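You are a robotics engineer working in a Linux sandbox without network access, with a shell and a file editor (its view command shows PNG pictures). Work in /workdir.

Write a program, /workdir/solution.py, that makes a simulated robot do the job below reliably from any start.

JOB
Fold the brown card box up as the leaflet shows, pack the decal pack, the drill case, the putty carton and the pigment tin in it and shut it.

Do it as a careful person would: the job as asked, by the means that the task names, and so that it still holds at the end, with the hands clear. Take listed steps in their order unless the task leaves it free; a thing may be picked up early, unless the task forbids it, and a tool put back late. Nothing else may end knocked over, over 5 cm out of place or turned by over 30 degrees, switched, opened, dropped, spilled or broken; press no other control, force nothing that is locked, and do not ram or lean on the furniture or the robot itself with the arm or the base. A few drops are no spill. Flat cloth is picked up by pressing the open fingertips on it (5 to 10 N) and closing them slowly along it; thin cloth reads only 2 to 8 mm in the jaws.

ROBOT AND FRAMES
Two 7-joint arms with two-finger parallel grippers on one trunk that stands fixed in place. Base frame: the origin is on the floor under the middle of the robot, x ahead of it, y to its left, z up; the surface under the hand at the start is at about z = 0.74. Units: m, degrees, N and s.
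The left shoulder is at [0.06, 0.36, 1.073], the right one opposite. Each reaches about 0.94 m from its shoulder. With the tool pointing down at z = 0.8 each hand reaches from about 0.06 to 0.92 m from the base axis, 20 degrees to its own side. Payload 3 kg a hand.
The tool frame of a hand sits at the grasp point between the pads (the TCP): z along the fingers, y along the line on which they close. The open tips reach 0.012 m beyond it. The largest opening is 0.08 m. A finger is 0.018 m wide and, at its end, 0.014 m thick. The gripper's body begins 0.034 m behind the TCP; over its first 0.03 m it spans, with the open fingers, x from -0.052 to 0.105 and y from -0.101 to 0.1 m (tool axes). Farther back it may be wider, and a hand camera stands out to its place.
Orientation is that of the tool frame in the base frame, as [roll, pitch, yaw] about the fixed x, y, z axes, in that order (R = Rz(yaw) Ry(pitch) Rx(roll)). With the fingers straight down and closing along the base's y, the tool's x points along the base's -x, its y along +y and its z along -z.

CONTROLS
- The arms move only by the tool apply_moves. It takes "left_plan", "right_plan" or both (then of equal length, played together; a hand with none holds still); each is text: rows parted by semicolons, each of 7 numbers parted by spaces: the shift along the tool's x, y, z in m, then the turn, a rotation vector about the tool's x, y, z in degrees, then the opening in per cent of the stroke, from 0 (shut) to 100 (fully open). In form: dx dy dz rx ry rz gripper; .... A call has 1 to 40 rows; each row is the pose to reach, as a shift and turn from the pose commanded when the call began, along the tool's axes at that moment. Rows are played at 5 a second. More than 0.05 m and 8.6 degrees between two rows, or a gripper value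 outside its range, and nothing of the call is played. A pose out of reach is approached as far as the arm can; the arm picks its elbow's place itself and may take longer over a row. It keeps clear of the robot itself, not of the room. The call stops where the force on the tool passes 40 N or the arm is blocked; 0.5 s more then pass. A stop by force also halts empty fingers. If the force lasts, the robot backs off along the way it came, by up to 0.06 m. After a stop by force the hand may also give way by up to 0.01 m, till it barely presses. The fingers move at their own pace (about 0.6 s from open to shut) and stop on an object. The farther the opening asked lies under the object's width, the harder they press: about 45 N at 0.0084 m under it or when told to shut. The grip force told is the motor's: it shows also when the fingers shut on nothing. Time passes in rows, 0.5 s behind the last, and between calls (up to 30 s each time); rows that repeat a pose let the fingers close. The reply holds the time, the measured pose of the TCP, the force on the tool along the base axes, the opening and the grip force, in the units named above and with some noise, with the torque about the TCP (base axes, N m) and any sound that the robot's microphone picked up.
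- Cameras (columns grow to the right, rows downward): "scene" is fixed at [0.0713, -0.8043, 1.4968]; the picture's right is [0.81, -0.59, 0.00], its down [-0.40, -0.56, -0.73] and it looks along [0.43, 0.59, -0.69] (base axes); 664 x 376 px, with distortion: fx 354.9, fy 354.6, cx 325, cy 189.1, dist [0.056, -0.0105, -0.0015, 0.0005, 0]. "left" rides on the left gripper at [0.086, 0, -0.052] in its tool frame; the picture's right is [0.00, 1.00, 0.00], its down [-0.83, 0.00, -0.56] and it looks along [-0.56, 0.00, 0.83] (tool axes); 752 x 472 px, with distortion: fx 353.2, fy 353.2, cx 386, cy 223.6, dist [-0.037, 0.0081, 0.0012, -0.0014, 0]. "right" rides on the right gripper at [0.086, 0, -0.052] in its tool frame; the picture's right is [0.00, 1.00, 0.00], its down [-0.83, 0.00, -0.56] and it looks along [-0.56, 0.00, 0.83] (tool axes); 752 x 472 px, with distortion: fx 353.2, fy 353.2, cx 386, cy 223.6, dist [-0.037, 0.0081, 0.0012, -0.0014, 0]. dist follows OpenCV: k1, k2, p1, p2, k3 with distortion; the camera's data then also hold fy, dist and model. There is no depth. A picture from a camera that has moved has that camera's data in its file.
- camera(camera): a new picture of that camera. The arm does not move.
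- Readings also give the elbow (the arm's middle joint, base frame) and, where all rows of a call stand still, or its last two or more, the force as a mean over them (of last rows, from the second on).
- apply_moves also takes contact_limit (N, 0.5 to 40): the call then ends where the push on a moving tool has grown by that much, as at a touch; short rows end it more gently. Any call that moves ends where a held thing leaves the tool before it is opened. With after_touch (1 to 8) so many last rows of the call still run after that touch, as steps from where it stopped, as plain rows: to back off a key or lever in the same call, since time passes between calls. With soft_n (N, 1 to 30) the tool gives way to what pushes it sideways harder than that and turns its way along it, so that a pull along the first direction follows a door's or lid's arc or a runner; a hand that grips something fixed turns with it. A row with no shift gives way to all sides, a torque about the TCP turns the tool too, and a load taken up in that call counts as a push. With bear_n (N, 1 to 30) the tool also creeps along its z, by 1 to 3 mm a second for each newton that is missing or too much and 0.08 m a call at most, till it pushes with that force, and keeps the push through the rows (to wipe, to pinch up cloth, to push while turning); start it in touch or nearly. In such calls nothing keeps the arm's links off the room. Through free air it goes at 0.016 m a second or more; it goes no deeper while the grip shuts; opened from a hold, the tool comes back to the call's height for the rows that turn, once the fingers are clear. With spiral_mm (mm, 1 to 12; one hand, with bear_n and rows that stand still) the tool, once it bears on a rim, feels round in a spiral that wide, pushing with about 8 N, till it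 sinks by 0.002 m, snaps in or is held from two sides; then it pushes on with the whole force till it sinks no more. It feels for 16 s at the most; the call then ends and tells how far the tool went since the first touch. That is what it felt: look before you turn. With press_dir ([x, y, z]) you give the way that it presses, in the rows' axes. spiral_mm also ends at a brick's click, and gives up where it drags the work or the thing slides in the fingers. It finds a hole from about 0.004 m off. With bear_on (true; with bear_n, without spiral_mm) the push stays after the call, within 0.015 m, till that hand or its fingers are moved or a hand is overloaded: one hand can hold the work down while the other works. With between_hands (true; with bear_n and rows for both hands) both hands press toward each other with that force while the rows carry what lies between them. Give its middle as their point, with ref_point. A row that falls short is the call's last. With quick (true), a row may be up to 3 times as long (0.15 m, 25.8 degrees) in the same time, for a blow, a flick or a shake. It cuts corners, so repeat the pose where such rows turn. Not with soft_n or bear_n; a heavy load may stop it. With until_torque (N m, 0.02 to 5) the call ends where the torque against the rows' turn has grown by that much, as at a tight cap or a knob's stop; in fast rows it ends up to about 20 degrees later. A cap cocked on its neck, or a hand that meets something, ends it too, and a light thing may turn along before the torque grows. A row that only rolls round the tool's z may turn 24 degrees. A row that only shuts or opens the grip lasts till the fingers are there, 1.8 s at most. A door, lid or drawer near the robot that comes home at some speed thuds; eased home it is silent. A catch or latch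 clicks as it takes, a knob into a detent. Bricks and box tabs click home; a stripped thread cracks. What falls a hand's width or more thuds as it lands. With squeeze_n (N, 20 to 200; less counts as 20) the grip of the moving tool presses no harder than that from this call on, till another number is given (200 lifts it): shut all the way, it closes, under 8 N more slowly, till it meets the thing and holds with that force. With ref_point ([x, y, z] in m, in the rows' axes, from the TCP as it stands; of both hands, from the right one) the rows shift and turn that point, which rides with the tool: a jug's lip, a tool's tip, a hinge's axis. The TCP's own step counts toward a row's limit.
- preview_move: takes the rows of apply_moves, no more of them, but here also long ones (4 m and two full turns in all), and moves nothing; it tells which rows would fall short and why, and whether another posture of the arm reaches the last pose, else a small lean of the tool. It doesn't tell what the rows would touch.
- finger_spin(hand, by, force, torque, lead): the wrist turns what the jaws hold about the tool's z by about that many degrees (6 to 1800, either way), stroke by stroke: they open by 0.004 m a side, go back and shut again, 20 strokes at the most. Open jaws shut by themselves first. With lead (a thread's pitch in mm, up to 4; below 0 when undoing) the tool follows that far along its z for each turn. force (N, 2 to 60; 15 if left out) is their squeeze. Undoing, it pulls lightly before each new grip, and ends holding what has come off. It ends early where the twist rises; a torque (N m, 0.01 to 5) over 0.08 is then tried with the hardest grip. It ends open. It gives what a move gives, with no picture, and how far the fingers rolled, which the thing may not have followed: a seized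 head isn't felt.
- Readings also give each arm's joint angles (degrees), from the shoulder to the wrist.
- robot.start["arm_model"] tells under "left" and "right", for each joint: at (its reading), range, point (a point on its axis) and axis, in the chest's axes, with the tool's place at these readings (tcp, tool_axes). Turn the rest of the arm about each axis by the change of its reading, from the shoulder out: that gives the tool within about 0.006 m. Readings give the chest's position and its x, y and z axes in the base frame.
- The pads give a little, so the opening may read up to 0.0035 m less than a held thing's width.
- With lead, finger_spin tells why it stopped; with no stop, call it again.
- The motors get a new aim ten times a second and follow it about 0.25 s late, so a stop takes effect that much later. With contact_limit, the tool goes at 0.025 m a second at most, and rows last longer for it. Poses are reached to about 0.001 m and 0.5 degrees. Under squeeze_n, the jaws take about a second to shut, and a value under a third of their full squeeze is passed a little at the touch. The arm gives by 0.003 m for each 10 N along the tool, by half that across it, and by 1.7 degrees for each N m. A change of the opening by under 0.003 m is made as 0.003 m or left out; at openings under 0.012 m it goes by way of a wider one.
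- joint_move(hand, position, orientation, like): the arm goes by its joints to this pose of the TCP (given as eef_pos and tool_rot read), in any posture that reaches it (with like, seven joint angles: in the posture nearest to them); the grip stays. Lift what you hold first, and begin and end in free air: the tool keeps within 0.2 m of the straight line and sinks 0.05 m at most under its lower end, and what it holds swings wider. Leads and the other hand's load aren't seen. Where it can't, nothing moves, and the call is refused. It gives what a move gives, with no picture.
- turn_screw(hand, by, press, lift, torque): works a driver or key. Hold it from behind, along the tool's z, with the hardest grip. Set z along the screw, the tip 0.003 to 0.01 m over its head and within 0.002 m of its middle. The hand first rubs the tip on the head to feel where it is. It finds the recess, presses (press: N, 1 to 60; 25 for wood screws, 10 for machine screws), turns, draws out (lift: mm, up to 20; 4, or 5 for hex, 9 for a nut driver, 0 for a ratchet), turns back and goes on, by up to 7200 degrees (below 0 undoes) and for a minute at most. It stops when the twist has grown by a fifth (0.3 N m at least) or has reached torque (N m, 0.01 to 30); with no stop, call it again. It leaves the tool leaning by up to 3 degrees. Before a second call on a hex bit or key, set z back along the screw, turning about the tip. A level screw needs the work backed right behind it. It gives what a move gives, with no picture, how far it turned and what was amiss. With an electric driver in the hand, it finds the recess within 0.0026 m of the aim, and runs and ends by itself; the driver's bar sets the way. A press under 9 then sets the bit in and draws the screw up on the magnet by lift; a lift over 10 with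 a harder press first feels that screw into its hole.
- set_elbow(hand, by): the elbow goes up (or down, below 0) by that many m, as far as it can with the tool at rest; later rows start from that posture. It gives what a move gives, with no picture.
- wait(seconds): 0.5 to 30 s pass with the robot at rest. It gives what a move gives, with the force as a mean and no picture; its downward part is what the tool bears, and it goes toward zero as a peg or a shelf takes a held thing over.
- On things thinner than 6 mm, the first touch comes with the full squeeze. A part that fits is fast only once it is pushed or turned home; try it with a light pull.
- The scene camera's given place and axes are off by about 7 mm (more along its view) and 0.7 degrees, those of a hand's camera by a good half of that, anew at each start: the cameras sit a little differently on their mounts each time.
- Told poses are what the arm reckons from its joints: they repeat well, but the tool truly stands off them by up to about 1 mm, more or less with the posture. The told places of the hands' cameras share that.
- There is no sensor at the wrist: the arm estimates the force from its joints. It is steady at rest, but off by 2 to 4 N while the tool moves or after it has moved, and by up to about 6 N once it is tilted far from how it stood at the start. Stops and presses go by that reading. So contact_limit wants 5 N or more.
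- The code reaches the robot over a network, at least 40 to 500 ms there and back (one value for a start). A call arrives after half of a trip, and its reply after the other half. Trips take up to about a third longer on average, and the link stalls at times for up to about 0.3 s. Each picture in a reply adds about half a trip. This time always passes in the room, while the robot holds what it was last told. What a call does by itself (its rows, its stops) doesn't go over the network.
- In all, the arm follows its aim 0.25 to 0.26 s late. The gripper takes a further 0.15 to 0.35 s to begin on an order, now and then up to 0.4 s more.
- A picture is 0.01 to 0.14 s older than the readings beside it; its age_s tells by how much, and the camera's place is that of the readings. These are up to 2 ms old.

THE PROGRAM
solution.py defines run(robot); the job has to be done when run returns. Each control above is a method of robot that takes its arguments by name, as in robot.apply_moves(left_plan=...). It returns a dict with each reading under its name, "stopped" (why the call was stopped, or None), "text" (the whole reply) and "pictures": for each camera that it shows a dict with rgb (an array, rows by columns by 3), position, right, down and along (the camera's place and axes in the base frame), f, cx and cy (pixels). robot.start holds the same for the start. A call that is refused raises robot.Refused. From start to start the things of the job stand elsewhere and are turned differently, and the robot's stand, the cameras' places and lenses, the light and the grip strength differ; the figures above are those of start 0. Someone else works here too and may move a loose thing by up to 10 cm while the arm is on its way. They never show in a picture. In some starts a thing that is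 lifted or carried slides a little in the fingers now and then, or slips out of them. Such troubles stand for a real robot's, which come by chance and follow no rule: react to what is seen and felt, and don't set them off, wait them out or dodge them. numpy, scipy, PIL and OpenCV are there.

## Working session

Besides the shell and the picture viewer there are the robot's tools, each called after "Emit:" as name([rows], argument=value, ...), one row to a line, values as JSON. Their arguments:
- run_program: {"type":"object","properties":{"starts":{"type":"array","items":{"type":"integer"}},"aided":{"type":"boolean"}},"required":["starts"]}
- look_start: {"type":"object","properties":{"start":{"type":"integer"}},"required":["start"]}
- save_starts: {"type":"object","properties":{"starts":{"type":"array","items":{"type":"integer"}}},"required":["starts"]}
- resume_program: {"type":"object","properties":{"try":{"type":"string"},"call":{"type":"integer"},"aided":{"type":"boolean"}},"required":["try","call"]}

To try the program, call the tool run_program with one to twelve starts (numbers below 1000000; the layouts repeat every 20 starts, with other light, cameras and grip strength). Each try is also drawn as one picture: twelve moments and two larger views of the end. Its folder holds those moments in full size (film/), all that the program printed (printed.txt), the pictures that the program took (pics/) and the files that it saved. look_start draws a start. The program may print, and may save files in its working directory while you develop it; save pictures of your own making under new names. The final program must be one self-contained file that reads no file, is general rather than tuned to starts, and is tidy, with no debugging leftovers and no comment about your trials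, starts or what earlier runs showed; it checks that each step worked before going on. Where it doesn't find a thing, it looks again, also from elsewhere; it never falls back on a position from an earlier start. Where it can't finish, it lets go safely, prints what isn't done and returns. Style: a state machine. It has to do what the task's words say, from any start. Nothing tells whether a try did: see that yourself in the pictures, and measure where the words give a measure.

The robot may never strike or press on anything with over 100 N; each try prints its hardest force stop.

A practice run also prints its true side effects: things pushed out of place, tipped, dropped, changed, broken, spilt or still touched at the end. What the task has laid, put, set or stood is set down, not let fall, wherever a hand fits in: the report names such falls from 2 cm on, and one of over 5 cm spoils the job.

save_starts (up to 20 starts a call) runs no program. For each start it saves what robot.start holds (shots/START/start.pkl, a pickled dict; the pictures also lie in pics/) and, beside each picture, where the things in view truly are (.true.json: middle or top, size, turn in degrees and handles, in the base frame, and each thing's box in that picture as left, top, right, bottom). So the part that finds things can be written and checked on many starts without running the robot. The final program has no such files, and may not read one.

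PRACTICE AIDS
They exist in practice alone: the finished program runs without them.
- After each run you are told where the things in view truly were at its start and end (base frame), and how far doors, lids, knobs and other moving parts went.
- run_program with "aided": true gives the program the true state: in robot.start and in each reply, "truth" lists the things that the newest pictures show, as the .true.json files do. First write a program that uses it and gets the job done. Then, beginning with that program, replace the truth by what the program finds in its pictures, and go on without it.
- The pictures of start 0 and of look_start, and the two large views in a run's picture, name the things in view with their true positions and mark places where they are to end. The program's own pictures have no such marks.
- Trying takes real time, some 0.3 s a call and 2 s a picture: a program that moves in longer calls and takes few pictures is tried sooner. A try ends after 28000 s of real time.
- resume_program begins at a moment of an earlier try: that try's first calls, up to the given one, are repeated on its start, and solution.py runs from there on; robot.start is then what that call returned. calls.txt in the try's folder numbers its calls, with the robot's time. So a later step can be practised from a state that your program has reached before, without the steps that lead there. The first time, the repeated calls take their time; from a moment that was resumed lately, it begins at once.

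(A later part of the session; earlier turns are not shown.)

Emit:
resume_program(try="runs/049_start13", call=95, aided=true)

```text
start 13: the program ran to its end; ended at 264 s after 18 calls; force stops 0; side effects: swap box lid is still touched; picture: runs/051_start13/film.png
truly, at the start (base frame, m): brown card box middle [0.528, -0.108, 0.741], turned -176.0 degrees; decal pack middle [0.511, 0.215, 0.756], turned -90.0 degrees; brown card box inside top [0.528, -0.11, 0.743], turned -176.0 degrees; drill case middle [0.451, 0.171, 0.756], turned -81.0 degrees; putty carton middle [0.58, 0.21, 0.757], turned -83.0 degrees; pigment tin middle [0.391, 0.232, 0.757], turned -86.0 degrees; supplies board middle [0.488, 0.204, 0.744], turned -86.0 degrees; brown card box left side middle [0.646, -0.099, 0.741], turned to -0.0 degrees (shut 90.0, open 0.0); box leaflet middle [0.838, -0.03, 0.873], turned -86.0 degrees; brown card box left back ear middle [0.653, -0.196, 0.741], turned to 0.0 degrees (shut 90.0, open 0.0); brown card box back wall middle [0.536, -0.206, 0.741], turned to -0.0 degrees (shut 90.0, open 0.0); brown card box left front ear middle [0.638, -0.001, 0.741], turned to -0.0 degrees (shut 90.0, open 0.0); brown card box left lid wing middle [0.65, -0.293, 0.741], turned to 0.0 degrees (shut 90.0, open 0.0); brown card box inner wall middle [0.516, 0.049, 0.741], turned to -0.0 degrees (shut 90.0, open 0.0); brown card box front wall middle [0.52, -0.01, 0.741], turned to -0.0 degrees (shut 90.0, open 0.0); brown card box lid middle [0.543, -0.299, 0.741], turned to 0.0 degrees (shut 90.0, open 0.0)
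truly, at the end (base frame, m): brown card box middle [0.53, -0.11, 0.741], turned -176.0 degrees; decal pack middle [0.511, 0.215, 0.756], turned -90.0 degrees; drill case middle [0.451, 0.171, 0.756], turned -81.0 degrees; pigment tin middle [0.391, 0.232, 0.757], turned -86.0 degrees; brown card box lid flap middle [0.528, -0.082, 0.866], turned to 99.4 degrees (shut 90.0, open 0.0); brown card box lid middle [0.532, -0.143, 0.839], turned to 57.2 degrees (shut 90.0, open 0.0); brown card box wall top middle [0.525, -0.042, 0.795], turned to 80.5 degrees (shut 90.0, open 0.0); brown card box front wall middle [0.525, -0.038, 0.768], turned to 89.5 degrees (shut 90.0, open 0.0); brown card box inner wall middle [0.525, -0.046, 0.77], turned to 98.6 degrees (shut 90.0, open 0.0); brown card box right lid wing middle [0.447, -0.132, 0.827], turned to 99.3 degrees (shut 90.0, open 0.0); brown card box left lid wing middle [0.614, -0.121, 0.827], turned to 99.5 degrees (shut 90.0, open 0.0); brown card box back wall middle [0.535, -0.186, 0.768], turned to 79.5 degrees (shut 90.0, open 0.0); brown card box right side middle [0.438, -0.116, 0.768], turned to 89.7 degrees (shut 90.0, open 0.0); brown card box left side middle [0.621, -0.104, 0.768], turned to 89.8 degrees (shut 90.0, open 0.0); brown card box right back ear middle [0.472, -0.183, 0.768], turned to 89.0 degrees (shut 90.0, open 0.0); brown card box left back ear middle [0.596, -0.175, 0.768], turned to 89.0 degrees (shut 90.0, open 0.0)
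truly, parts that move: brown card box left side turns from 90 (shut) to 0 (open) degrees: -0 at the start, -0 to 89.8 on the way, 89.8 at the end; brown card box left back ear turns from 90 (shut) to 0 (open) degrees: 0 at the start, 0 to 94 on the way, 89 at the end; brown card box back wall turns from 90 (shut) to 0 (open) degrees: -0 at the start, -0 to 90.6 on the way, 79.5 at the end; brown card box left front ear turns from 90 (shut) to 0 (open) degrees: -0 at the start, -0 to -0 on the way, -0 at the end; brown card box left lid wing turns from 90 (shut) to 0 (open) degrees: 0 at the start, 0 to 99.5 on the way, 99.5 at the end; brown card box inner wall turns from 90 (shut) to 0 (open) degrees: -0 at the start, -0 to 100.7 on the way, 98.6 at the end; brown card box front wall turns from 90 (shut) to 0 (open) degrees: -0 at the start, -0 to 90.5 on the way, 89.5 at the end; brown card box lid turns from 90 (shut) to 0 (open) degrees: 0 at the start, 0 to 92.7 on the way, 57.2 at the end
#1 231s start l[-1 -68 36] g9/31 F[-1 2 1] r[-1 236 84] g30/0 F[-2 -1 0] S+=89 S-=89 eb-=94 F=90 T=80 I=101 B=41 w+=99 w-=100 fl=100 | box [0 0 2] 0.0 lid [-1 161 81]
#2 234s free l[0 -131 130] g36/0 F[0 1 0] I=100 | box [0 0 1] 0.0 lid [-1 161 81]
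#4 239s stop l[0 -60 62] g51/1 F[1 0 19] r[0 196 74] g30/0 F[-3 -1 0] ef+=90 | box [0 0 1] 0.0 lid [-1 161 81]
#5 242s 90 r[1 64 136] g30/0 F[-3 1 1] B=90 L=10 | box [0 0 2] 0.0 lid [-1 59 120]
#6 243s 135 r[1 12 106] g31/1 F[1 2 1] eb+=93 I=99 L=50 | box [0 0 2] 0.0 lid [-1 20 97]
#7 246s leave l[0 -83 40] g50/0 F[1 2 0] | box [0 -1 1] 0.0 lid [-1 19 97]
#8 247s 155 r[0 4 92] g30/0 F[-2 3 1] L=62 | box [0 -2 1] 0.0 lid [0 10 86]
#9 248s 168 r[0 -3 75] g30/0 F[-2 -1 3] L=76 | box [0 -2 1] 0.0 lid [0 4 70]
#10 249s 180 r[0 -8 60] g30/0 F[-2 1 3] L=88 | box [0 -2 1] 0.0 lid [0 2 56]
#11 250s 183 r[0 -9 55] g30/0 F[-2 1 4] L=92 | box [0 -2 1] 0.0 lid [0 2 51]
#12 256s held S+=90 | box [0 -2 1] 0.0 lid [0 2 51]
#13 258s off r[0 -9 64] g30/0 F[-2 0 1] L=85 | box [0 -2 1] 0.0 lid [0 3 60]
#14 259s off r[1 -9 145] g30/0 F[-3 1 -1] S-=90 L=57 | box [0 -2 1] 0.0 lid [0 31 99]
#15 260s off l[0 -103 115] g50/0 F[1 3 -2] B=80 | box [0 -2 1] 0.0 lid [0 31 99]
#16 264s end | box [0 -2 1] 0.0 lid [0 31 99]
#18 264s end eb+=89 eb-=89 | box [0 -2 1] 0.0 lid [0 31 99]
```

```bash
cd /workdir; ls; cat src/a_motion.py
```

```text
e1.py
e10.py
e11.py
e12.py
e13.py
e14.py
e15.py
e2.py
e3.py
e4.py
e5.py
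e6.py
e7.py
e8.py
e9.py
kin.py
layouts.pkl
lib.py
map.py
mk.sh
mock.py
pair.py
pics
runs
sheet.py
shots
solution.py
src
start0
v
vis.py
import cv2
import numpy as np
from scipy.spatial.transform import Rotation

HANDS = ("left", "right")
TABLE = 740.0                   # all lengths are in mm, all angles in degrees


class Trouble(Exception):
    """A step did not work."""


def unit(v):
    v = np.asarray(v, float)
    return v / np.linalg.norm(v)


def cos(a):
    return np.cos(np.radians(a))


def sin(a):
    return np.sin(np.radians(a))


def turn(vector):
    """The rotation matrix of a rotation vector."""
    return Rotation.from_rotvec(np.asarray(vector, float), degrees=True).as_matrix()


def turn_of(matrix):
    return Rotation.from_matrix(matrix).as_rotvec(degrees=True)


def wrap(angle, period=360.0):
    return (angle + period / 2) % period - period / 2


class Way:
    """A pose of the TCP to pass, with the opening, the length of the rows to it and a pause."""

    def __init__(self, point, axes, gap=None, step=45.0, rest=0):
        self.point, self.axes, self.gap, self.step, self.rest = point, axes, gap, step, rest


class Frame:
    """A place and a heading on the table top."""

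    def __init__(self, x, y, yaw):
        self.x, self.y, self.yaw = x, y, yaw
        self.origin = np.array([x, y, TABLE])
        self.axes = turn((0, 0, yaw))

    def to_base(self, points):
        return self.origin + np.asarray(points, float) @ self.axes.T

    def from_base(self, points):
        return (np.asarray(points, float) - self.origin) @ self.axes

    def way(self, point, camera, lean=(0, 0), off=(0, 0), **how):
        """The way that brings a spot of the fingertips' plane to a point of this frame.

        camera: the side that the hand's camera is on; lean: how far the hand leans toward x and y;
        off: the spot, from the middle between the tips.
        """
        x = unit((camera[0], camera[1], 0))
        z = np.array([0, 0, -1.0])
        tilt = turn((-lean[1], lean[0], 0))
        tcp = np.asarray(point, float) + tilt @ (-off[0], -off[1], 12)
        return Way(self.to_base(tcp), self.axes @ tilt @ np.stack([x, np.cross(z, x), z], 1), **how)


class Arms:
    """Turns ways into rows and keeps track of the poses commanded."""

    def __init__(self, robot):
        self.robot = robot
        self.reading = robot.start
        self.aim = {hand: self.pose(hand) for hand in HANDS}
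        self.asked = {hand: min(80.0, self.gap(hand)) for hand in HANDS}
        self.heard = ""

    def pose(self, hand):
        angles = self.reading[hand + "_tool_rot"]
        return (1000 * np.array(self.reading[hand + "_eef_pos"]),
                Rotation.from_euler("xyz", angles, degrees=True).as_matrix())

    def tip(self, hand):
        point, axes = self.pose(hand)
        return point + 12 * axes[:, 2]

    def gap(self, hand):
        return 1000 * self.reading[hand + "_finger_gap"]

    def force(self, hand):
        return np.array(self.reading[hand + "_ft_force"])

    def rows(self, hand, ways):
        point, axes = self.aim[hand]
        gap, rows = self.asked[hand], []
        for way in ways:
            gap = gap if way.gap is None else way.gap
            swing = turn_of(axes.T @ way.axes)
            n = max(1, int(np.ceil(max(np.linalg.norm(way.point - point) / way.step,
                                       np.linalg.norm(swing) / 8.3) - 1e-6)))
            rows += [(point + (way.point - point) * k / n, axes @ turn(swing * k / n), gap)
                     for k in range(1, n + 1)]
            rows += rows[-1:] * way.rest
            point, axes = way.point, way.axes
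        return rows

    def plan(self, hand, rows):
        point, axes = self.aim[hand]
        return ";".join("%.5f %.5f %.5f %.3f %.3f %.3f %.1f"
                        % (*(axes.T @ (p - point) / 1000), *turn_of(axes.T @ r), gap / 0.8)
                        for p, r, gap in rows)

    def move(self, plans, **options):
        """Plays the ways of one hand or of both; raises Trouble where they are cut short."""
        rows = {hand: self.rows(hand, ways) for hand, ways in plans.items()}
        count = max(map(len, rows.values()))
        for hand in rows:
            rows[hand] += rows[hand][-1:] * (count - len(rows[hand]))
        self.heard = ""
        for first in range(0, count, 40):
            part = {hand: rows[hand][first:first + 40] for hand in rows}
            self.reading = self.robot.apply_moves(
                **{hand + "_plan": self.plan(hand, part[hand]) for hand in part}, **options)
            self.heard += self.reading["text"]
            for hand in part:
                self.aim[hand], self.asked[hand] = part[hand][-1][:2], part[hand][-1][2]
            stop = self.reading["stopped"] or ("out of reach" in self.reading["text"] and "out of reach")
            if stop:
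                self.settle(*part)
                raise Trouble("a move ended early: %s" % stop)

    def settle(self, *hands):
        """Takes the measured poses of free hands as the commanded ones."""
        for hand in hands:
            self.aim[hand] = self.pose(hand)

    def shifted(self, hand, by, **how):
        point, axes = self.aim[hand]
        return Way(point + np.asarray(by, float), axes, **how)

    def wait(self, seconds):
        self.reading = self.robot.wait(seconds=seconds)
```

```bash
cd /workdir; cat src/c_fold.py; cat src/dev.py; cat e13.py e14.py e15.py; cat mk.sh
```

```text
OUTWARD = {"left": -1, "right": 1}      # each hand's side of the box, along the box's y
PAD = -0.6                              # height of a pad's lower edge when it takes a flat panel's edge


class Folder:
    """The hand movements that fold the card. All places are in the frame of the box."""

    def __init__(self, arms):
        self.arms = arms
        self.box = None

    def hover(self, hand, y, height=70, lean=15, gap=80, **how):
        out = OUTWARD[hand]
        return self.box.way((0, y, height), (0, out), (0, out * lean), (0, out * 9), gap=gap, **how)

    def press(self, hand, y, lean=15, gap=80, depth=12):
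        """The ways that set both open fingertips on the flat card and bear on it."""
        return [self.hover(hand, y, height, lean, gap, step=step)
                for height, step in ((22, 45), (6, 8), (2, 1.4), (3 - depth, 3))]

    def let_go(self, hand, height=70):
        rise = height - self.box.from_base(self.arms.aim[hand][0])[2] + 12
        return [self.arms.shifted(hand, (0, 0, 16), step=8), self.arms.shifted(hand, (0, 0, rise))]

    def pad(self, crease, out, camera):
        """A function that gives the way with the outer pad's lower edge at (s, z) from a crease."""
        crease, out = np.array(crease, float), np.array(out, float)
        return lambda s, z, **how: self.box.way((*(crease + s * out), z), camera, 2.2 * out, 40 * out, gap=80, **how)

    def meet_edge(self, hand, at, length, above=70, spring=5.0):
        """Pushes the pad against a flat panel's edge and corrects the box's place by where it meets it."""
        ways = [at(length + 7, above), at(length + 7, 16), at(length + 7, 3, step=7), at(length + 7, PAD, step=1.2),
                at(length - 11, PAD, step=6)]
        for _ in range(3):
            self.arms.move({hand: ways})
            out = unit(at(1, 0).point - at(0, 0).point)
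            shift = (self.arms.pose(hand)[0] - at(length, PAD).point) @ out
            held_back = (self.arms.pose(hand)[0] - self.arms.aim[hand][0]) @ out
            self.box = Frame(*(self.box.origin + shift * out)[:2], self.box.yaw)
            self.note('edge shift %.1f back %.1f' % (shift, held_back))
            if held_back > spring - 1.5:
                return
            ways = [at(length - 9, PAD, step=5)]
        raise Trouble("the pad met no edge")

    @staticmethod
    def loosen(at, length, squeeze=7.5, angles=(3, 7, 12, 18, 24, 29)):
        """Lifts a panel by friction till it keeps a bend, lets it go and sets the pad under its edge."""
        top = length * sin(angles[-1])
        return ([at(length * cos(a) - squeeze, PAD + length * sin(a)) for a in angles]
                + [at(length + 5, top), at(length + 5, 4, step=12), at(length + 4, 1.2, step=1.5),
                   at(length - squeeze, 1.2, step=6)])

    @staticmethod
    def swing(at, length, angle, squeeze=7.5):
        """The way of a pad that has pushed a panel up to this angle."""
        inner = length - 14
        if angle <= 90:
            height = max(1.2, min(length * sin(angle) - 5, inner + 1.5))
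            return at(length * cos(angle) + 1.5 * sin(angle) - np.interp(angle, (25, 60), (squeeze, 3)), height)
        return at(inner * cos(angle) - 1.5 * sin(angle), max(7.5, 1.5 + inner * sin(angle) + 2.5 * cos(angle)))

    RISE = (11, 17, 24, 32, 41, 50, 60, 70, 80, 90)

    def side_wall(self, side):
        at = self.pad((side * 91.5, -25), (side, 0), (0, 1))
        self.meet_edge("right", at, 53)
        ways = self.loosen(at, 53)
        self.go('over', right=ways + [self.swing(at, 53, a) for a in self.RISE + (102, 114, 125)]
                + [at(-29, 30), at(-35, 23), at(-38, 15)])
        self.arms.wait(4.5)
        self.note('held')
        self.go('back', right=[at(-30, 30), at(-12, 42), at(16, 42), at(16, 80)])

    def go(self, tag, left=None, right=None, **options):
        self.arms.move({hand: ways for hand, ways in (("left", left), ("right", right)) if ways}, **options)
        self.note(tag)

    def note(self, tag):
        self.arms.robot.show(tag, self.arms, self.box)

    def ear(self, hand, side):
        """Sweeps an ear round with the inner finger and pinches it against its side wall."""
        end = OUTWARD[hand]

        def at(x, y, z, gap, lean=0, off=(0, 0), **how):
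            return self.box.way((side * x, end * y, z), (0, end), (side * lean, 0), (side * off[0], end * off[1]),
                                gap=gap, **how)

        corner = (-14, -9)
        sweep = [at(110, 114, 80, 0, 20, corner), at(108, 114, 14, 0, 20, corner)]
        sweep += [at(93 - 46 * sin(a), 68.3 + 46 * cos(a) + 1.5 * sin(a), z, 0, lean, corner, step=13)
                  for a, z, lean in ((0, 14, 20), (16, 14, 20), (32, 14, 20), (48, 15, 20), (64, 17, 16), (80, 20, 8),
                                     (90, 20, 0))]
        sweep += [at(78, 82, 20, 0), at(84, 82, 20, 48, rest=3), at(84, 70, 20, 48, step=6), at(78, 68, 20, 40, rest=1)]
        pinch = [at(78, 50, 20, 40, step=9), at(78, 42, 20, 40, step=8), at(82, 40, 20, 15), at(87, 40, 20, 15)]
        return sweep, pinch, [at(85, 40, 20, 34), at(79, 40, 20, 34, rest=1), at(79, 40, 80, 34, step=20)]

    @staticmethod
    def on_inner_wall(front, roll, reach):
        """(s, z) of a spot on the inner wall's outer face, for the angles of the front wall and the roll."""
        whole = front + roll
        return (53.2 * cos(front) + 7.3 * cos(front + roll / 2) + reach * cos(whole) + 1.5 * sin(whole),
                1.5 + 53.2 * sin(front) + 7.3 * sin(front + roll / 2) + reach * sin(whole) - 1.5 * cos(whole))

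    def front(self, s, z, gap, lean=0, off=0, **how):
        """The left hand's way with a spot of its fingertips s outside the front crease; lean and off count outward."""
        return self.box.way((0, -71.5 - s, z), (1, 0), (0, -lean), (0, -off), gap=gap, **how)

    def front_wall(self):
        cam = lambda *c: [self.arms.robot.camera(camera=k) for k in c]
        at = self.pad((0, -71.5), (0, -1), (1, 0))
        self.meet_edge("left", at, 110.5, above=90)
        self.go('lift', left=[at(*p) for p in ((101.7, 3), (101, 9), (99.7, 17), (97, 26), (92.5, 36))])
        self.go('retake', left=[at(115, 34, step=15), at(115, 4, step=15), at(114, 1.2, step=1.5), at(103, 1.2, step=6)])
        self.go('rise', left=[at(*p) for p in ((101.5, 8), (99, 18), (95, 29), (88.5, 41), (80, 53), (68, 62), (56, 64))])
        self.go('down', left=[at(57, 45, step=10), at(61, 21, step=10)])
        self.go('grip', left=[self.front(63, 20, gap, 0, gap / 2) for gap in (64, 48, 32, 16)] + [self.front(55.5, 19, 0, rest=3)])
        arc = [self.front(56.5 * cos(a + 6) - 10.5 * sin(a / 2), 1.5 + 56.5 * sin(a + 6) + 10.5 * cos(a / 2), 0, -a / 2)
               for a in (8, 18, 30, 42, 54, 64)]
        self.go('arc', left=arc)
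        self.go('open', left=[Way(arc[-1].point, arc[-1].axes, 50, rest=2), self.front(10, 72, 50, 0, 25)])
        self.go('up', left=[self.front(s, z, 50, 0, 25, step=10) for s, z in ((-5, 76), (-19, 73))])
        self.go('roll', left=[self.front(s, z, 50, 0, 25, step=8) for s, z in ((-26, 65),)])
        self.go('roll', left=[self.front(s, z, 50, 0, 25, step=8) for s, z in ((-28, 55),)])
        self.go('roll', left=[self.front(s, z, 50, 0, 25, step=8) for s, z in ((-27, 48),)])
        self.arms.wait(2)
        self.go('off', left=[self.front(s, z, 50, 0, 25, step=15) for s, z in ((-25, 70), (-10, 95), (40, 115))])

    def inner_wall(self):
        cam = lambda *c: [self.arms.robot.camera(camera=k) for k in c]
        way = self.front
        self.go('over', left=[way(72, 115, 46), way(72, 84, 46)] + [way(s, z, 46, step=14) for s, z in ((38, 85), (13, 79), (-4, 68))]
                + [way(-11, 56, 46, step=8)])
        self.go('down', left=[way(-16, 44, 52, step=7), way(-16, 32, 54, step=7), way(-14, 22, 50, step=5), way(-10, 14, 42, step=5, rest=2)])
        self.go('shut', left=[way(-10, 14, 0), way(-6, 14, 0, step=2), way(-3.6, 14, 0, rest=3)])
        self.arms.move({"left": [way(-3.6, 14, 0, rest=4)]}, squeeze_n=20); self.note('soft')
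        self.go('more', left=[way(-3.6, 10, 0, step=1)])
        self.go('more', left=[way(-3.6, 6, 0, step=1)])
        self.go('off', left=[way(-3.6, 10, 0), way(-3.6, 10, 30, rest=3), way(-3.6, 90, 30)])
        cam('left')

    def tray(self, pitch=0, **how):
        """The left hand's way that holds the front wall, the tray tipped forward on its front edge."""
        return self.front(1.5 - 5.1 * cos(pitch) + 36 * sin(pitch), 5.1 * sin(pitch) + 36 * cos(pitch), 0, pitch, **how)

    def lid_panel(self, crease, out, camera, hold=-3):
        """Folds a wing or the flap: the outer finger gets under it, then the inner one holds the lid down."""
        crease, out = np.array(crease, float), np.array(out, float)

        def at(gap, lean, z=hold, **how):
            return self.box.way((*(crease - 60 * out), z), camera, -lean * out, -(gap / 2 + 14) * out, gap=gap, **how)

        def hook(s, z, lean=20, **how):
            return self.box.way((*(crease + s * out), z), camera, lean * out, 40 * out, gap=80, **how)

        def top(s, z, lean, **how):
            return self.box.way((*(crease + s * out), z), camera, -lean * out, 13 * out, gap=26, **how)

        self.go('raise', left=[self.tray(8, step=2)], right=[hook(50, 100)])
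        self.go('in', right=[hook(50, 25), hook(50, 7, step=7), hook(29, 7, step=8)])
        self.go('flat', left=[self.tray(0, step=1.2)], right=[hook(31, 5.5, 14), hook(33, 4, 7), hook(34, 3, 1), at(80, 1, step=3)])
        self.go('over', right=[at(gap, np.interp(gap, (26, 34, 42, 50, 60, 72), (22, 23, 20, 14, 7, 2))) for gap in np.linspace(76.4, 26, 15)])
        self.go('switch', right=[top(-22, 15, 14), top(-24, 12, 7)])
        self.go('press', right=[top(-28, 1, 2, step=3)])
        self.arms.wait(3)
        self.note('held')
        self.go('back', right=[top(-26, 20, 2, step=7), top(-20, 60, 0, step=14)])

    def behind(self, y, z, lean=45, **how):
        """The right hand's way with the upper edge of its fingertips at (y, z)."""
        return self.box.way((0, y, z), (0, 1), (0, lean), (0, -9), gap=30, **how)

    def on_lid(self, wall, lid, reach, lean=45, **how):
        """The right hand's way with its fingertips on the lid's outer face, for the angles of the back wall and the lid."""
        whole = wall + lid
        off = 1.5 + 9 * abs(sin(whole + lean))
        y = 71.5 + 53.5 * cos(wall) + reach * cos(whole) + off * sin(whole)
        z = 1.5 + 53.5 * sin(wall) + reach * sin(whole) - off * cos(whole)
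        return self.box.way((0, y, z), (0, 1), (0, lean), gap=30, **how)

    def back_wall(self):
        self.go('aside', right=[self.behind(290, 120, 20), self.behind(290, 70)])
        self.go('raise', left=[self.tray(20, step=2.5)])
        self.go('under', right=[self.behind(208, 70, step=25)])
        self.go('lower', left=[self.tray(0, step=2.5)])
        self.go('90', right=[self.on_lid(*pose, step=20) for pose in ((31, 19, 100), (42, 28, 100), (52, 36, 100))])
        self.go('root', right=[self.on_lid(*pose, step=20) for pose in ((60, 30, 65), (70, 24, 35), (80, 20, 15), (91, 18, 8))])
        self.arms.wait(3)
        self.note('held')
        self.go('back', right=[self.behind(y, z, step=20) for y, z in ((110, 62), (150, 65), (230, 90))])

    def shut(self):
        stop = lambda y, z, **how: self.box.way((0, y, z), (0, -1), (0, -38), (0, -9), gap=50, **how)
        self.go('stop', left=[stop(-80, 110), stop(-68, 70), stop(-68, 58, step=4), stop(-67, 50, step=2)], right=[self.behind(230, 90), self.behind(190, 80)])
        self.go('90', right=[self.on_lid(*pose, step=20) for pose in ((45, 2, 90), (60, 6, 88), (75, 10, 85), (84, 20, 82))])
        self.go('135', right=[self.on_lid(*pose, step=20) for pose in ((86, 35, 80), (87, 48, 80), (87, 56, 80, 40))])
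        self.go('leave', left=[stop(-68, 60, step=3), stop(-90, 62, step=11), stop(-90, 35, step=14)])
        self.go('155', right=[self.on_lid(*pose, step=10) for pose in ((87, 68, 80, 30),)])
        self.go('168', right=[self.on_lid(*pose, step=6) for pose in ((87, 81, 80, 22),)])
        self.go('180', right=[self.on_lid(*pose, step=6) for pose in ((90, 90, 80, 15),)])
        self.go('183', right=[self.on_lid(*pose, step=3) for pose in ((91, 93, 80, 15),)])
        self.arms.wait(5); self.note('held')
        self.go('off', right=[self.arms.shifted('right', (0, 0, 10), step=3)])
        self.go('off', right=[self.arms.shifted('right', (0, 0, 80), step=20)])
        self.go('off', left=[stop(-110, 110)])
        self.arms.wait(3); self.note('end')


import pickle
np.set_printoptions(precision=1, suppress=True, linewidth=200)
SHORT = {'right side': 'S+', 'left side': 'S-', 'right back ear': 'eb+', 'left back ear': 'eb-', 'right front ear': 'ef+',
         'left front ear': 'ef-', 'front wall': 'F', 'wall top': 'T', 'inner wall': 'I', 'back wall': 'B', 'lid': 'L',
         'right lid wing': 'w+', 'left lid wing': 'w-', 'lid flap': 'fl'}


class Spy:
    """Wraps the robot: logs replies, keeps the truth and the pictures."""

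    def __init__(s, robot):
        s.robot, s.start, s.Refused, s.T, s.seen, s.pics, s.n = robot, robot.start, robot.Refused, {}, [], [], 0
        s.state = {}
        s.note(robot.start)

    def note(s, r):
        s.seen = []
        for t in r.get('truth', []):
            n = t['name'].replace('brown card box ', ''); s.T[n] = t; s.seen.append(n)
        if 'left_eef_pos' in r: s.state = {k: v for k, v in r.items() if k not in ('pictures', 'text', 'truth')}

    def __getattr__(s, name):
        def call(**a):
            r = getattr(s.robot, name)(**a); s.n += 1; s.note(r)
            if name == 'camera':
                p = dict(r['pictures'][a['camera']]); p.update(cam=a['camera'], state=s.state, truth=r.get('truth'), tag=str(s.n))
                s.pics.append(p)
            else:
                extra = [l[:200] for l in r['text'].split('\n') if l and not l.startswith(('time_s', 'left_', 'right_', 'chest', 'left joints', 'right joints'))
                         and 'changed by as much' not in l and 'stops so far' not in l]
                if extra: print('   >>', s.n, extra)
            return r
        return call

    def save(s): pickle.dump(s.pics, open('views.pkl', 'wb'))

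    def frame(s):
        t = s.T['brown card box']; return Frame(1000 * t['centre'][0], 1000 * t['centre'][1], t['yaw'])

    def show(s, tag, arms, box, hands=HANDS):
        o = '#%d %.0fs %s' % (s.n, arms.reading['time_s'], tag)
        last = s.__dict__.setdefault('last', {})
        for h in hands:
            now = np.r_[arms.tip(h), arms.gap(h), arms.force(h) / 2]
            if h not in last or np.abs(now - last[h]).max() > 1.6:
                last[h] = now
                o += ' %s%s g%.0f/%.0f F%s' % (h[0], box.from_base(arms.tip(h)).round(0).astype(int), arms.gap(h), arms.reading[h + '_finger_force'], (box.axes.T @ arms.force(h)).round(0).astype(int))
        for n in SHORT:
            if n in s.seen and abs(s.T[n]['now'] - last.get(n, 0)) > 0.9:
                last[n] = s.T[n]['now']; o += ' %s=%.0f' % (SHORT[n], last[n])
        if 'brown card box' in s.T:
            b = s.T['brown card box']
            o += ' | box %s %.1f %s' % (box.from_base(1000 * np.array(b['centre'])).round(0).astype(int), wrap(b['yaw'] - box.yaw), b['tilt'] or '')
        if 'lid' in s.seen: o += ' lid %s' % box.from_base(1000 * np.array(s.T['lid']['centre'])).round(0).astype(int)
        print(o.replace('   ', ' ').replace('  ', ' ').replace('[ ', '['))
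def run(robot):
    spy=Spy(robot); arms=Arms(spy); f=Folder(arms); go=f.go
    try:
        spy.camera(camera='right'); f.box=spy.frame(); f.note('start')
        go('grip',left=[f.front(-3.6,90,36),f.front(-3.6,36,36,step=20),f.tray(rest=1)],squeeze_n=60)
        for side in (1,-1):
            f.lid_panel((side*87,215),(side,0),(0,1)); spy.camera(camera='right')
        f.lid_panel((0,257),(0,1),(1,0)); spy.camera(camera='right')
        f.note('end')
    except Trouble as e: print(e); f.note('trouble'); spy.camera(camera='right')
    spy.save()
def run(robot):
    spy=Spy(robot); arms=Arms(spy); f=Folder(arms); go=f.go
    try:
        spy.camera(camera='right'); f.box=spy.frame(); f.note('start'); arms.asked['left']=0
        f.lid_panel((0,257),(0,1),(1,0),4.5); spy.camera(camera='right')
        f.back_wall(); spy.camera(camera='right'); spy.camera(camera='scene')
        f.note('end')
    except Trouble as e: print(e); f.note('trouble'); spy.camera(camera='right')
    spy.save()
def run(robot):
    spy=Spy(robot); arms=Arms(spy); f=Folder(arms); go=f.go
    try:
        spy.camera(camera='left'); f.box=spy.frame(); f.note('start')
        go('free',left=[f.front(-3.6,36,36,rest=2),f.front(-3.6,110,36),f.front(60,130,36)])
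        spy.camera(camera='left'); f.box=spy.frame()
        f.shut(); spy.camera(camera='right'); spy.camera(camera='left')
        f.note('end')
    except Trouble as e: print(e); f.note('trouble'); spy.camera(camera='right')
    spy.save()
#!/bin/sh
cat src/a_motion.py src/c_fold.py src/dev.py $1 > solution.py
```

```bash
cd /workdir; ls runs | tail -20; ls runs/051_start13 runs/051_start13/pics | head -60; cat runs/051_start13/printed.txt; ls v; python3 -c "
import json
d=json.load(open('shots/13/pics/000_scene.true.json')) if False else None
"; ls shots/13 shots/13/pics
```

```text
032_start13
033_start13
034_start13
035_start13
036_start13
037_start13
038_start13
039_start13
040_start13
041_start13
042_start13
043_start13
044_start13
045_start13
046_start13
047_start13
048_start13
049_start13
050_start13
051_start13
runs/051_start13:
calls.txt
film
film.png
pics
printed.txt
solution.py
views.pkl

runs/051_start13/pics:
135_left.json
135_left.png
137_left.json
137_left.png
153_right.json
153_right.png
154_left.json
154_left.png
#1 231s start l[-1 -68 36] g9/31 F[-1 2 1] r[-1 236 84] g30/0 F[-2 -1 0] S+=89 S-=89 eb-=94 F=90 T=80 I=101 B=41 w+=99 w-=100 fl=100 | box [0 0 2] 0.0 lid [-1 161 81]
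#2 234s free l[0 -131 130] g36/0 F[0 1 0] I=100 | box [0 0 1] 0.0 lid [-1 161 81]
#4 239s stop l[0 -60 62] g51/1 F[1 0 19] r[0 196 74] g30/0 F[-3 -1 0] ef+=90 | box [0 0 1] 0.0 lid [-1 161 81]
#5 242s 90 r[1 64 136] g30/0 F[-3 1 1] B=90 L=10 | box [0 0 2] 0.0 lid [-1 59 120]
#6 243s 135 r[1 12 106] g31/1 F[1 2 1] eb+=93 I=99 L=50 | box [0 0 2] 0.0 lid [-1 20 97]
#7 246s leave l[0 -83 40] g50/0 F[1 2 0] | box [0 -1 1] 0.0 lid [-1 19 97]
#8 247s 155 r[0 4 92] g30/0 F[-2 3 1] L=62 | box [0 -2 1] 0.0 lid [0 10 86]
#9 248s 168 r[0 -3 75] g30/0 F[-2 -1 3] L=76 | box [0 -2 1] 0.0 lid [0 4 70]
#10 249s 180 r[0 -8 60] g30/0 F[-2 1 3] L=88 | box [0 -2 1] 0.0 lid [0 2 56]
#11 250s 183 r[0 -9 55] g30/0 F[-2 1 4] L=92 | box [0 -2 1] 0.0 lid [0 2 51]
#12 256s held S+=90 | box [0 -2 1] 0.0 lid [0 2 51]
#13 258s off r[0 -9 64] g30/0 F[-2 0 1] L=85 | box [0 -2 1] 0.0 lid [0 3 60]
#14 259s off r[1 -9 145] g30/0 F[-3 1 -1] S-=90 L=57 | box [0 -2 1] 0.0 lid [0 31 99]
#15 260s off l[0 -103 115] g50/0 F[1 3 -2] B=80 | box [0 -2 1] 0.0 lid [0 31 99]
#16 264s end | box [0 -2 1] 0.0 lid [0 31 99]
#18 264s end eb+=89 eb-=89 | box [0 -2 1] 0.0 lid [0 31 99]
a.png
b.png
c.png
r4.png
r5.png
scenes0.png
scenes12.png
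scenes16.png
scenes4.png
scenes8.png
shots/13:
pics
start.pkl

shots/13/pics:
000_left.json
000_left.png
000_left.true.json
000_right.json
000_right.png
000_right.true.json
000_scene.json
000_scene.png
000_scene.true.json
```

View /workdir/runs/051_start13/film.png

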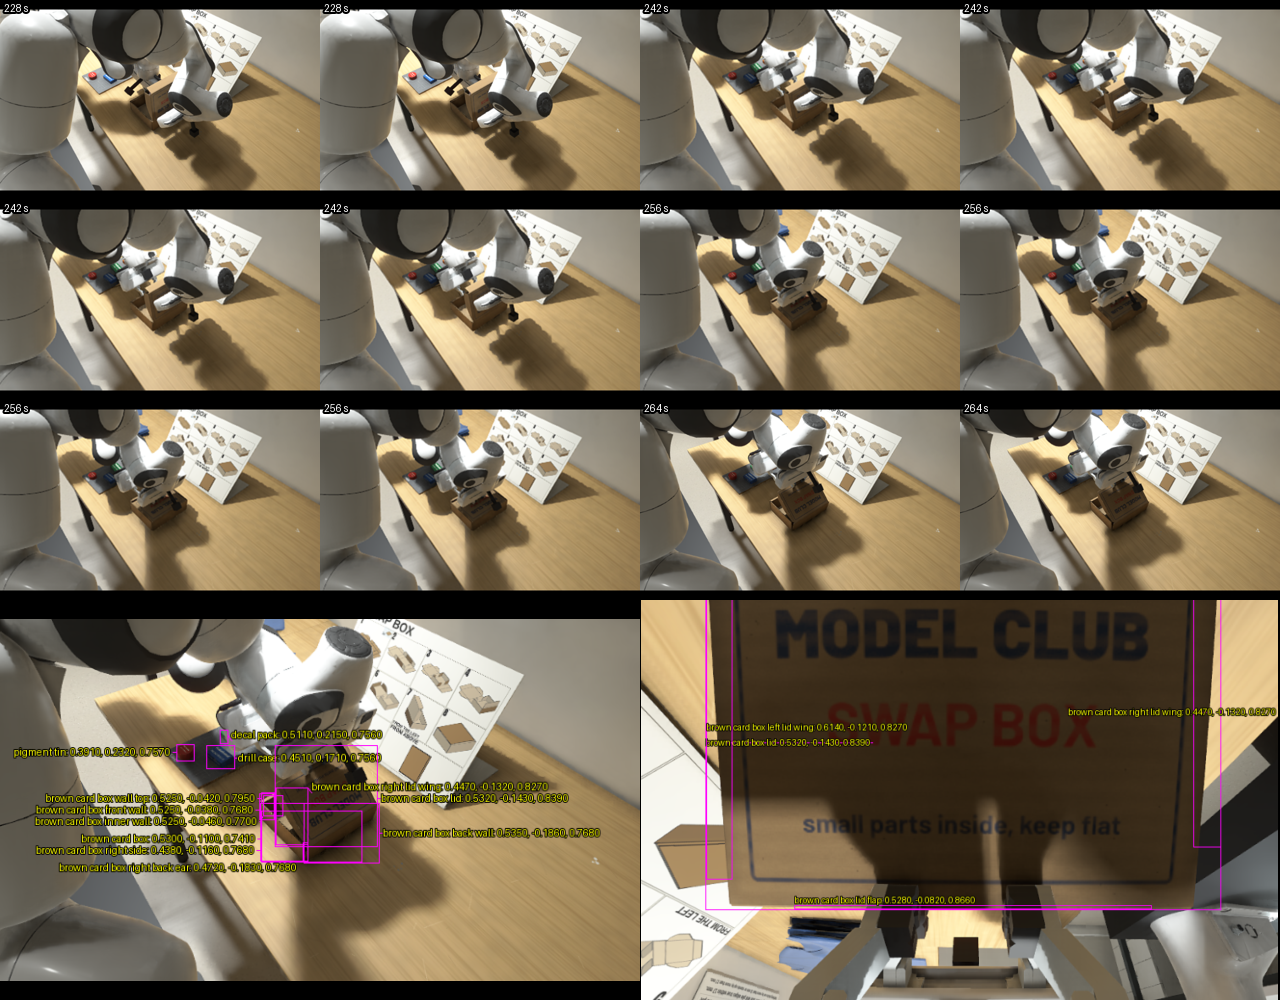

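```bash
cd /workdir; python3 -c "
import json
d=json.load(open('shots/13/pics/000_scene.true.json'))
for t in (d if isinstance(d,list) else d.get('things',d)): print(t)
"; ls -la v
```

```text
{'name': 'brown card box', 'centre': [0.528, -0.108, 0.741], 'size': [0.183, 0.143, 0.003], 'yaw': -176.0, 'tilt': 0, 'foot_top_z': [0.74, 0.743], 'box': [271, 168, 385, 253]}
{'name': 'decal pack', 'centre': [0.511, 0.215, 0.756], 'size': [0.066, 0.04, 0.016], 'yaw': -90.0, 'tilt': 0, 'foot_top_z': [0.748, 0.764], 'box': [228, 111, 257, 135]}
{'name': 'brown card box inside', 'top': [0.528, -0.11, 0.743], 'size': [0.156, 0.106], 'yaw': -176.0}
{'name': 'drill case', 'centre': [0.451, 0.171, 0.756], 'size': [0.058, 0.036, 0.017], 'yaw': -81.0, 'tilt': 0, 'foot_top_z': [0.748, 0.765], 'box': [214, 131, 243, 155]}
{'name': 'putty carton', 'centre': [0.58, 0.21, 0.757], 'size': [0.082, 0.026, 0.018], 'yaw': -83.0, 'tilt': 0, 'foot_top_z': [0.748, 0.766], 'box': [254, 101, 284, 126]}
{'name': 'pigment tin', 'centre': [0.391, 0.232, 0.757], 'size': [0.039, 0.039, 0.018], 'yaw': -86.0, 'tilt': 0, 'foot_top_z': [0.748, 0.766], 'box': [183, 130, 201, 147]}
{'name': 'supplies board', 'centre': [0.488, 0.204, 0.744], 'size': [0.16, 0.26, 0.008], 'yaw': -86.0, 'tilt': 0, 'foot_top_z': [0.74, 0.748], 'box': [170, 95, 302, 177]}
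{'name': 'brown card box left side', 'centre': [0.646, -0.099, 0.741], 'moves': 'turns', 'axis': [0.08, -1.0, 0.0], 'pivot': [0.619, -0.101, 0.741], 'now': -0.0, 'shut_open': [90.0, 0.0], 'box': [340, 158, 403, 204]}
{'name': 'box leaflet', 'centre': [0.838, -0.03, 0.873], 'size': [0.42, 0.193, 0.265], 'yaw': -86.0, 'tilt': 0, 'foot_top_z': [0.74, 1.005], 'box': [327, 19, 544, 199]}
{'name': 'brown card box left back ear', 'centre': [0.653, -0.196, 0.741], 'handles': [[0.645, -0.219, 0.741]], 'moves': 'turns', 'axis': [-1.0, -0.08, 0.0], 'pivot': [0.652, -0.167, 0.741], 'now': 0.0, 'shut_open': [90.0, 0.0], 'box': [386, 193, 420, 221]}
{'name': 'brown card box back wall', 'centre': [0.536, -0.206, 0.741], 'moves': 'turns', 'axis': [-1.0, -0.08, 0.0], 'pivot': [0.534, -0.179, 0.741], 'now': -0.0, 'shut_open': [90.0, 0.0], 'box': [315, 205, 404, 271]}
{'name': 'brown card box left front ear', 'centre': [0.638, -0.001, 0.741], 'handles': [[0.626, 0.02, 0.741]], 'moves': 'turns', 'axis': [1.0, 0.08, 0.0], 'pivot': [0.641, -0.031, 0.741], 'now': -0.0, 'shut_open': [90.0, 0.0], 'box': [323, 147, 357, 168]}
{'name': 'brown card box left lid wing', 'centre': [0.65, -0.293, 0.741], 'handles': [[0.668, -0.305, 0.741]], 'moves': 'turns', 'axis': [0.08, -1.0, 0.0], 'pivot': [0.63, -0.292, 0.741], 'now': 0.0, 'shut_open': [90.0, 0.0], 'box': [406, 221, 462, 262]}
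{'name': 'brown card box inner wall', 'centre': [0.516, 0.049, 0.741], 'handles': [[0.514, 0.067, 0.741]], 'moves': 'turns', 'axis': [1.0, 0.08, 0.0], 'pivot': [0.518, 0.023, 0.741], 'now': -0.0, 'shut_open': [90.0, 0.0], 'box': [243, 143, 321, 191]}
{'name': 'brown card box front wall', 'centre': [0.52, -0.01, 0.741], 'moves': 'turns', 'axis': [1.0, 0.08, 0.0], 'pivot': [0.522, -0.037, 0.741], 'now': -0.0, 'shut_open': [90.0, 0.0], 'box': [255, 155, 339, 208]}
{'name': 'brown card box lid', 'centre': [0.543, -0.299, 0.741], 'moves': 'turns', 'axis': [-1.0, -0.08, 0.0], 'pivot': [0.538, -0.232, 0.741], 'now': 0.0, 'shut_open': [90.0, 0.0], 'box': [335, 222, 457, 321]}
total 14488
drwxr-xr-x 2 agent agent    4096 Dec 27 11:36 .
drwxr-xr-x 8 agent agent    4096 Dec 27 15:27 ..
-rw-r--r-- 1 agent agent 1556196 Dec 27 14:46 a.png
-rw-r--r-- 1 agent agent 1470808 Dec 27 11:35 b.png
-rw-r--r-- 1 agent agent 1351508 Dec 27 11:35 c.png
-rw-r--r-- 1 agent agent 1360561 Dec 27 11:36 r4.png
-rw-r--r-- 1 agent agent 1397417 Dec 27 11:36 r5.png
-rw-r--r-- 1 agent agent 1554000 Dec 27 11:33 scenes0.png
-rw-r--r-- 1 agent agent 1417969 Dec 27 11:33 scenes12.png
-rw-r--r-- 1 agent agent 1552342 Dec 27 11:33 scenes16.png
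-rw-r--r-- 1 agent agent 1582423 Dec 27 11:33 scenes4.png
-rw-r--r-- 1 agent agent 1562075 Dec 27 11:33 scenes8.png
```

```bash
cd /workdir; ls runs | head -40; ls pics start0/pics; for r in runs/00*; do echo $r $(ls $r/pics 2>/dev/null | grep png | wc -l); done
```

```text
002_start0
003_start0
004_start0
005_start13
006_start13
007_start13
008_start13
009_start13
010_start13
011_start13
012_start13
013_start13
014_start18
015_start0
015_start1
015_start2
015_start3
015_start4
015_start5
015_start6
015_start7
015_start8
015_start9
016_start13
017_start13
018_start13
019_start13
020_start13
021_start13
022_start13
023_start13
024_start13
025_start13
026_start13
027_start13
028_start13
029_start13
030_start13
031_start13
032_start13
pics:

start0/pics:
000_left.json
000_left.png
000_right.json
000_right.png
000_scene.json
000_scene.png
runs/002_start0 9
runs/003_start0 6
runs/004_start0 9
runs/005_start13 9
runs/006_start13 7
runs/007_start13 7
runs/008_start13 6
runs/009_start13 5
```

```bash
cd /workdir; ls runs/002_start0/pics runs/003_start0/pics runs/004_start0/pics; python3 - <<'E'
import cv2,glob,numpy as np
fs=sorted(glob.glob('runs/002_start0/pics/*.png'))+sorted(glob.glob('runs/003_start0/pics/*.png'))
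ims=[cv2.resize(cv2.imread(f),(376,236)) for f in fs]
for im,f in zip(ims,fs): cv2.putText(im,f[5:8]+f[-14:-4],(3,14),0,0.5,(0,0,255),1)
while len(ims)%4: ims.append(ims[0]*0)
cv2.imwrite('v/a.png',np.vstack([np.hstack(ims[i:i+4]) for i in range(0,len(ims),4)]))
E
```

```text
runs/002_start0/pics:
000_left.json
000_left.png
000_right.json
000_right.png
000_scene.json
000_scene.png
002_right.json
002_right.png
004_right.json
004_right.png
007_right.json
007_right.png
009_right.json
009_right.png
012_right.json
012_right.png
014_right.json
014_right.png

runs/003_start0/pics:
000_left.json
000_left.png
000_right.json
000_right.png
000_scene.json
000_scene.png
004_left.json
004_left.png
006_left.json
006_left.png
009_left.json
009_left.png

runs/004_start0/pics:
000_left.json
000_left.png
000_right.json
000_right.png
000_scene.json
000_scene.png
003_right.json
003_right.png
029_right.json
029_right.png
030_left.json
030_left.png
036_right.json
036_right.png
050_right.json
050_right.png
051_scene.json
051_scene.png
```

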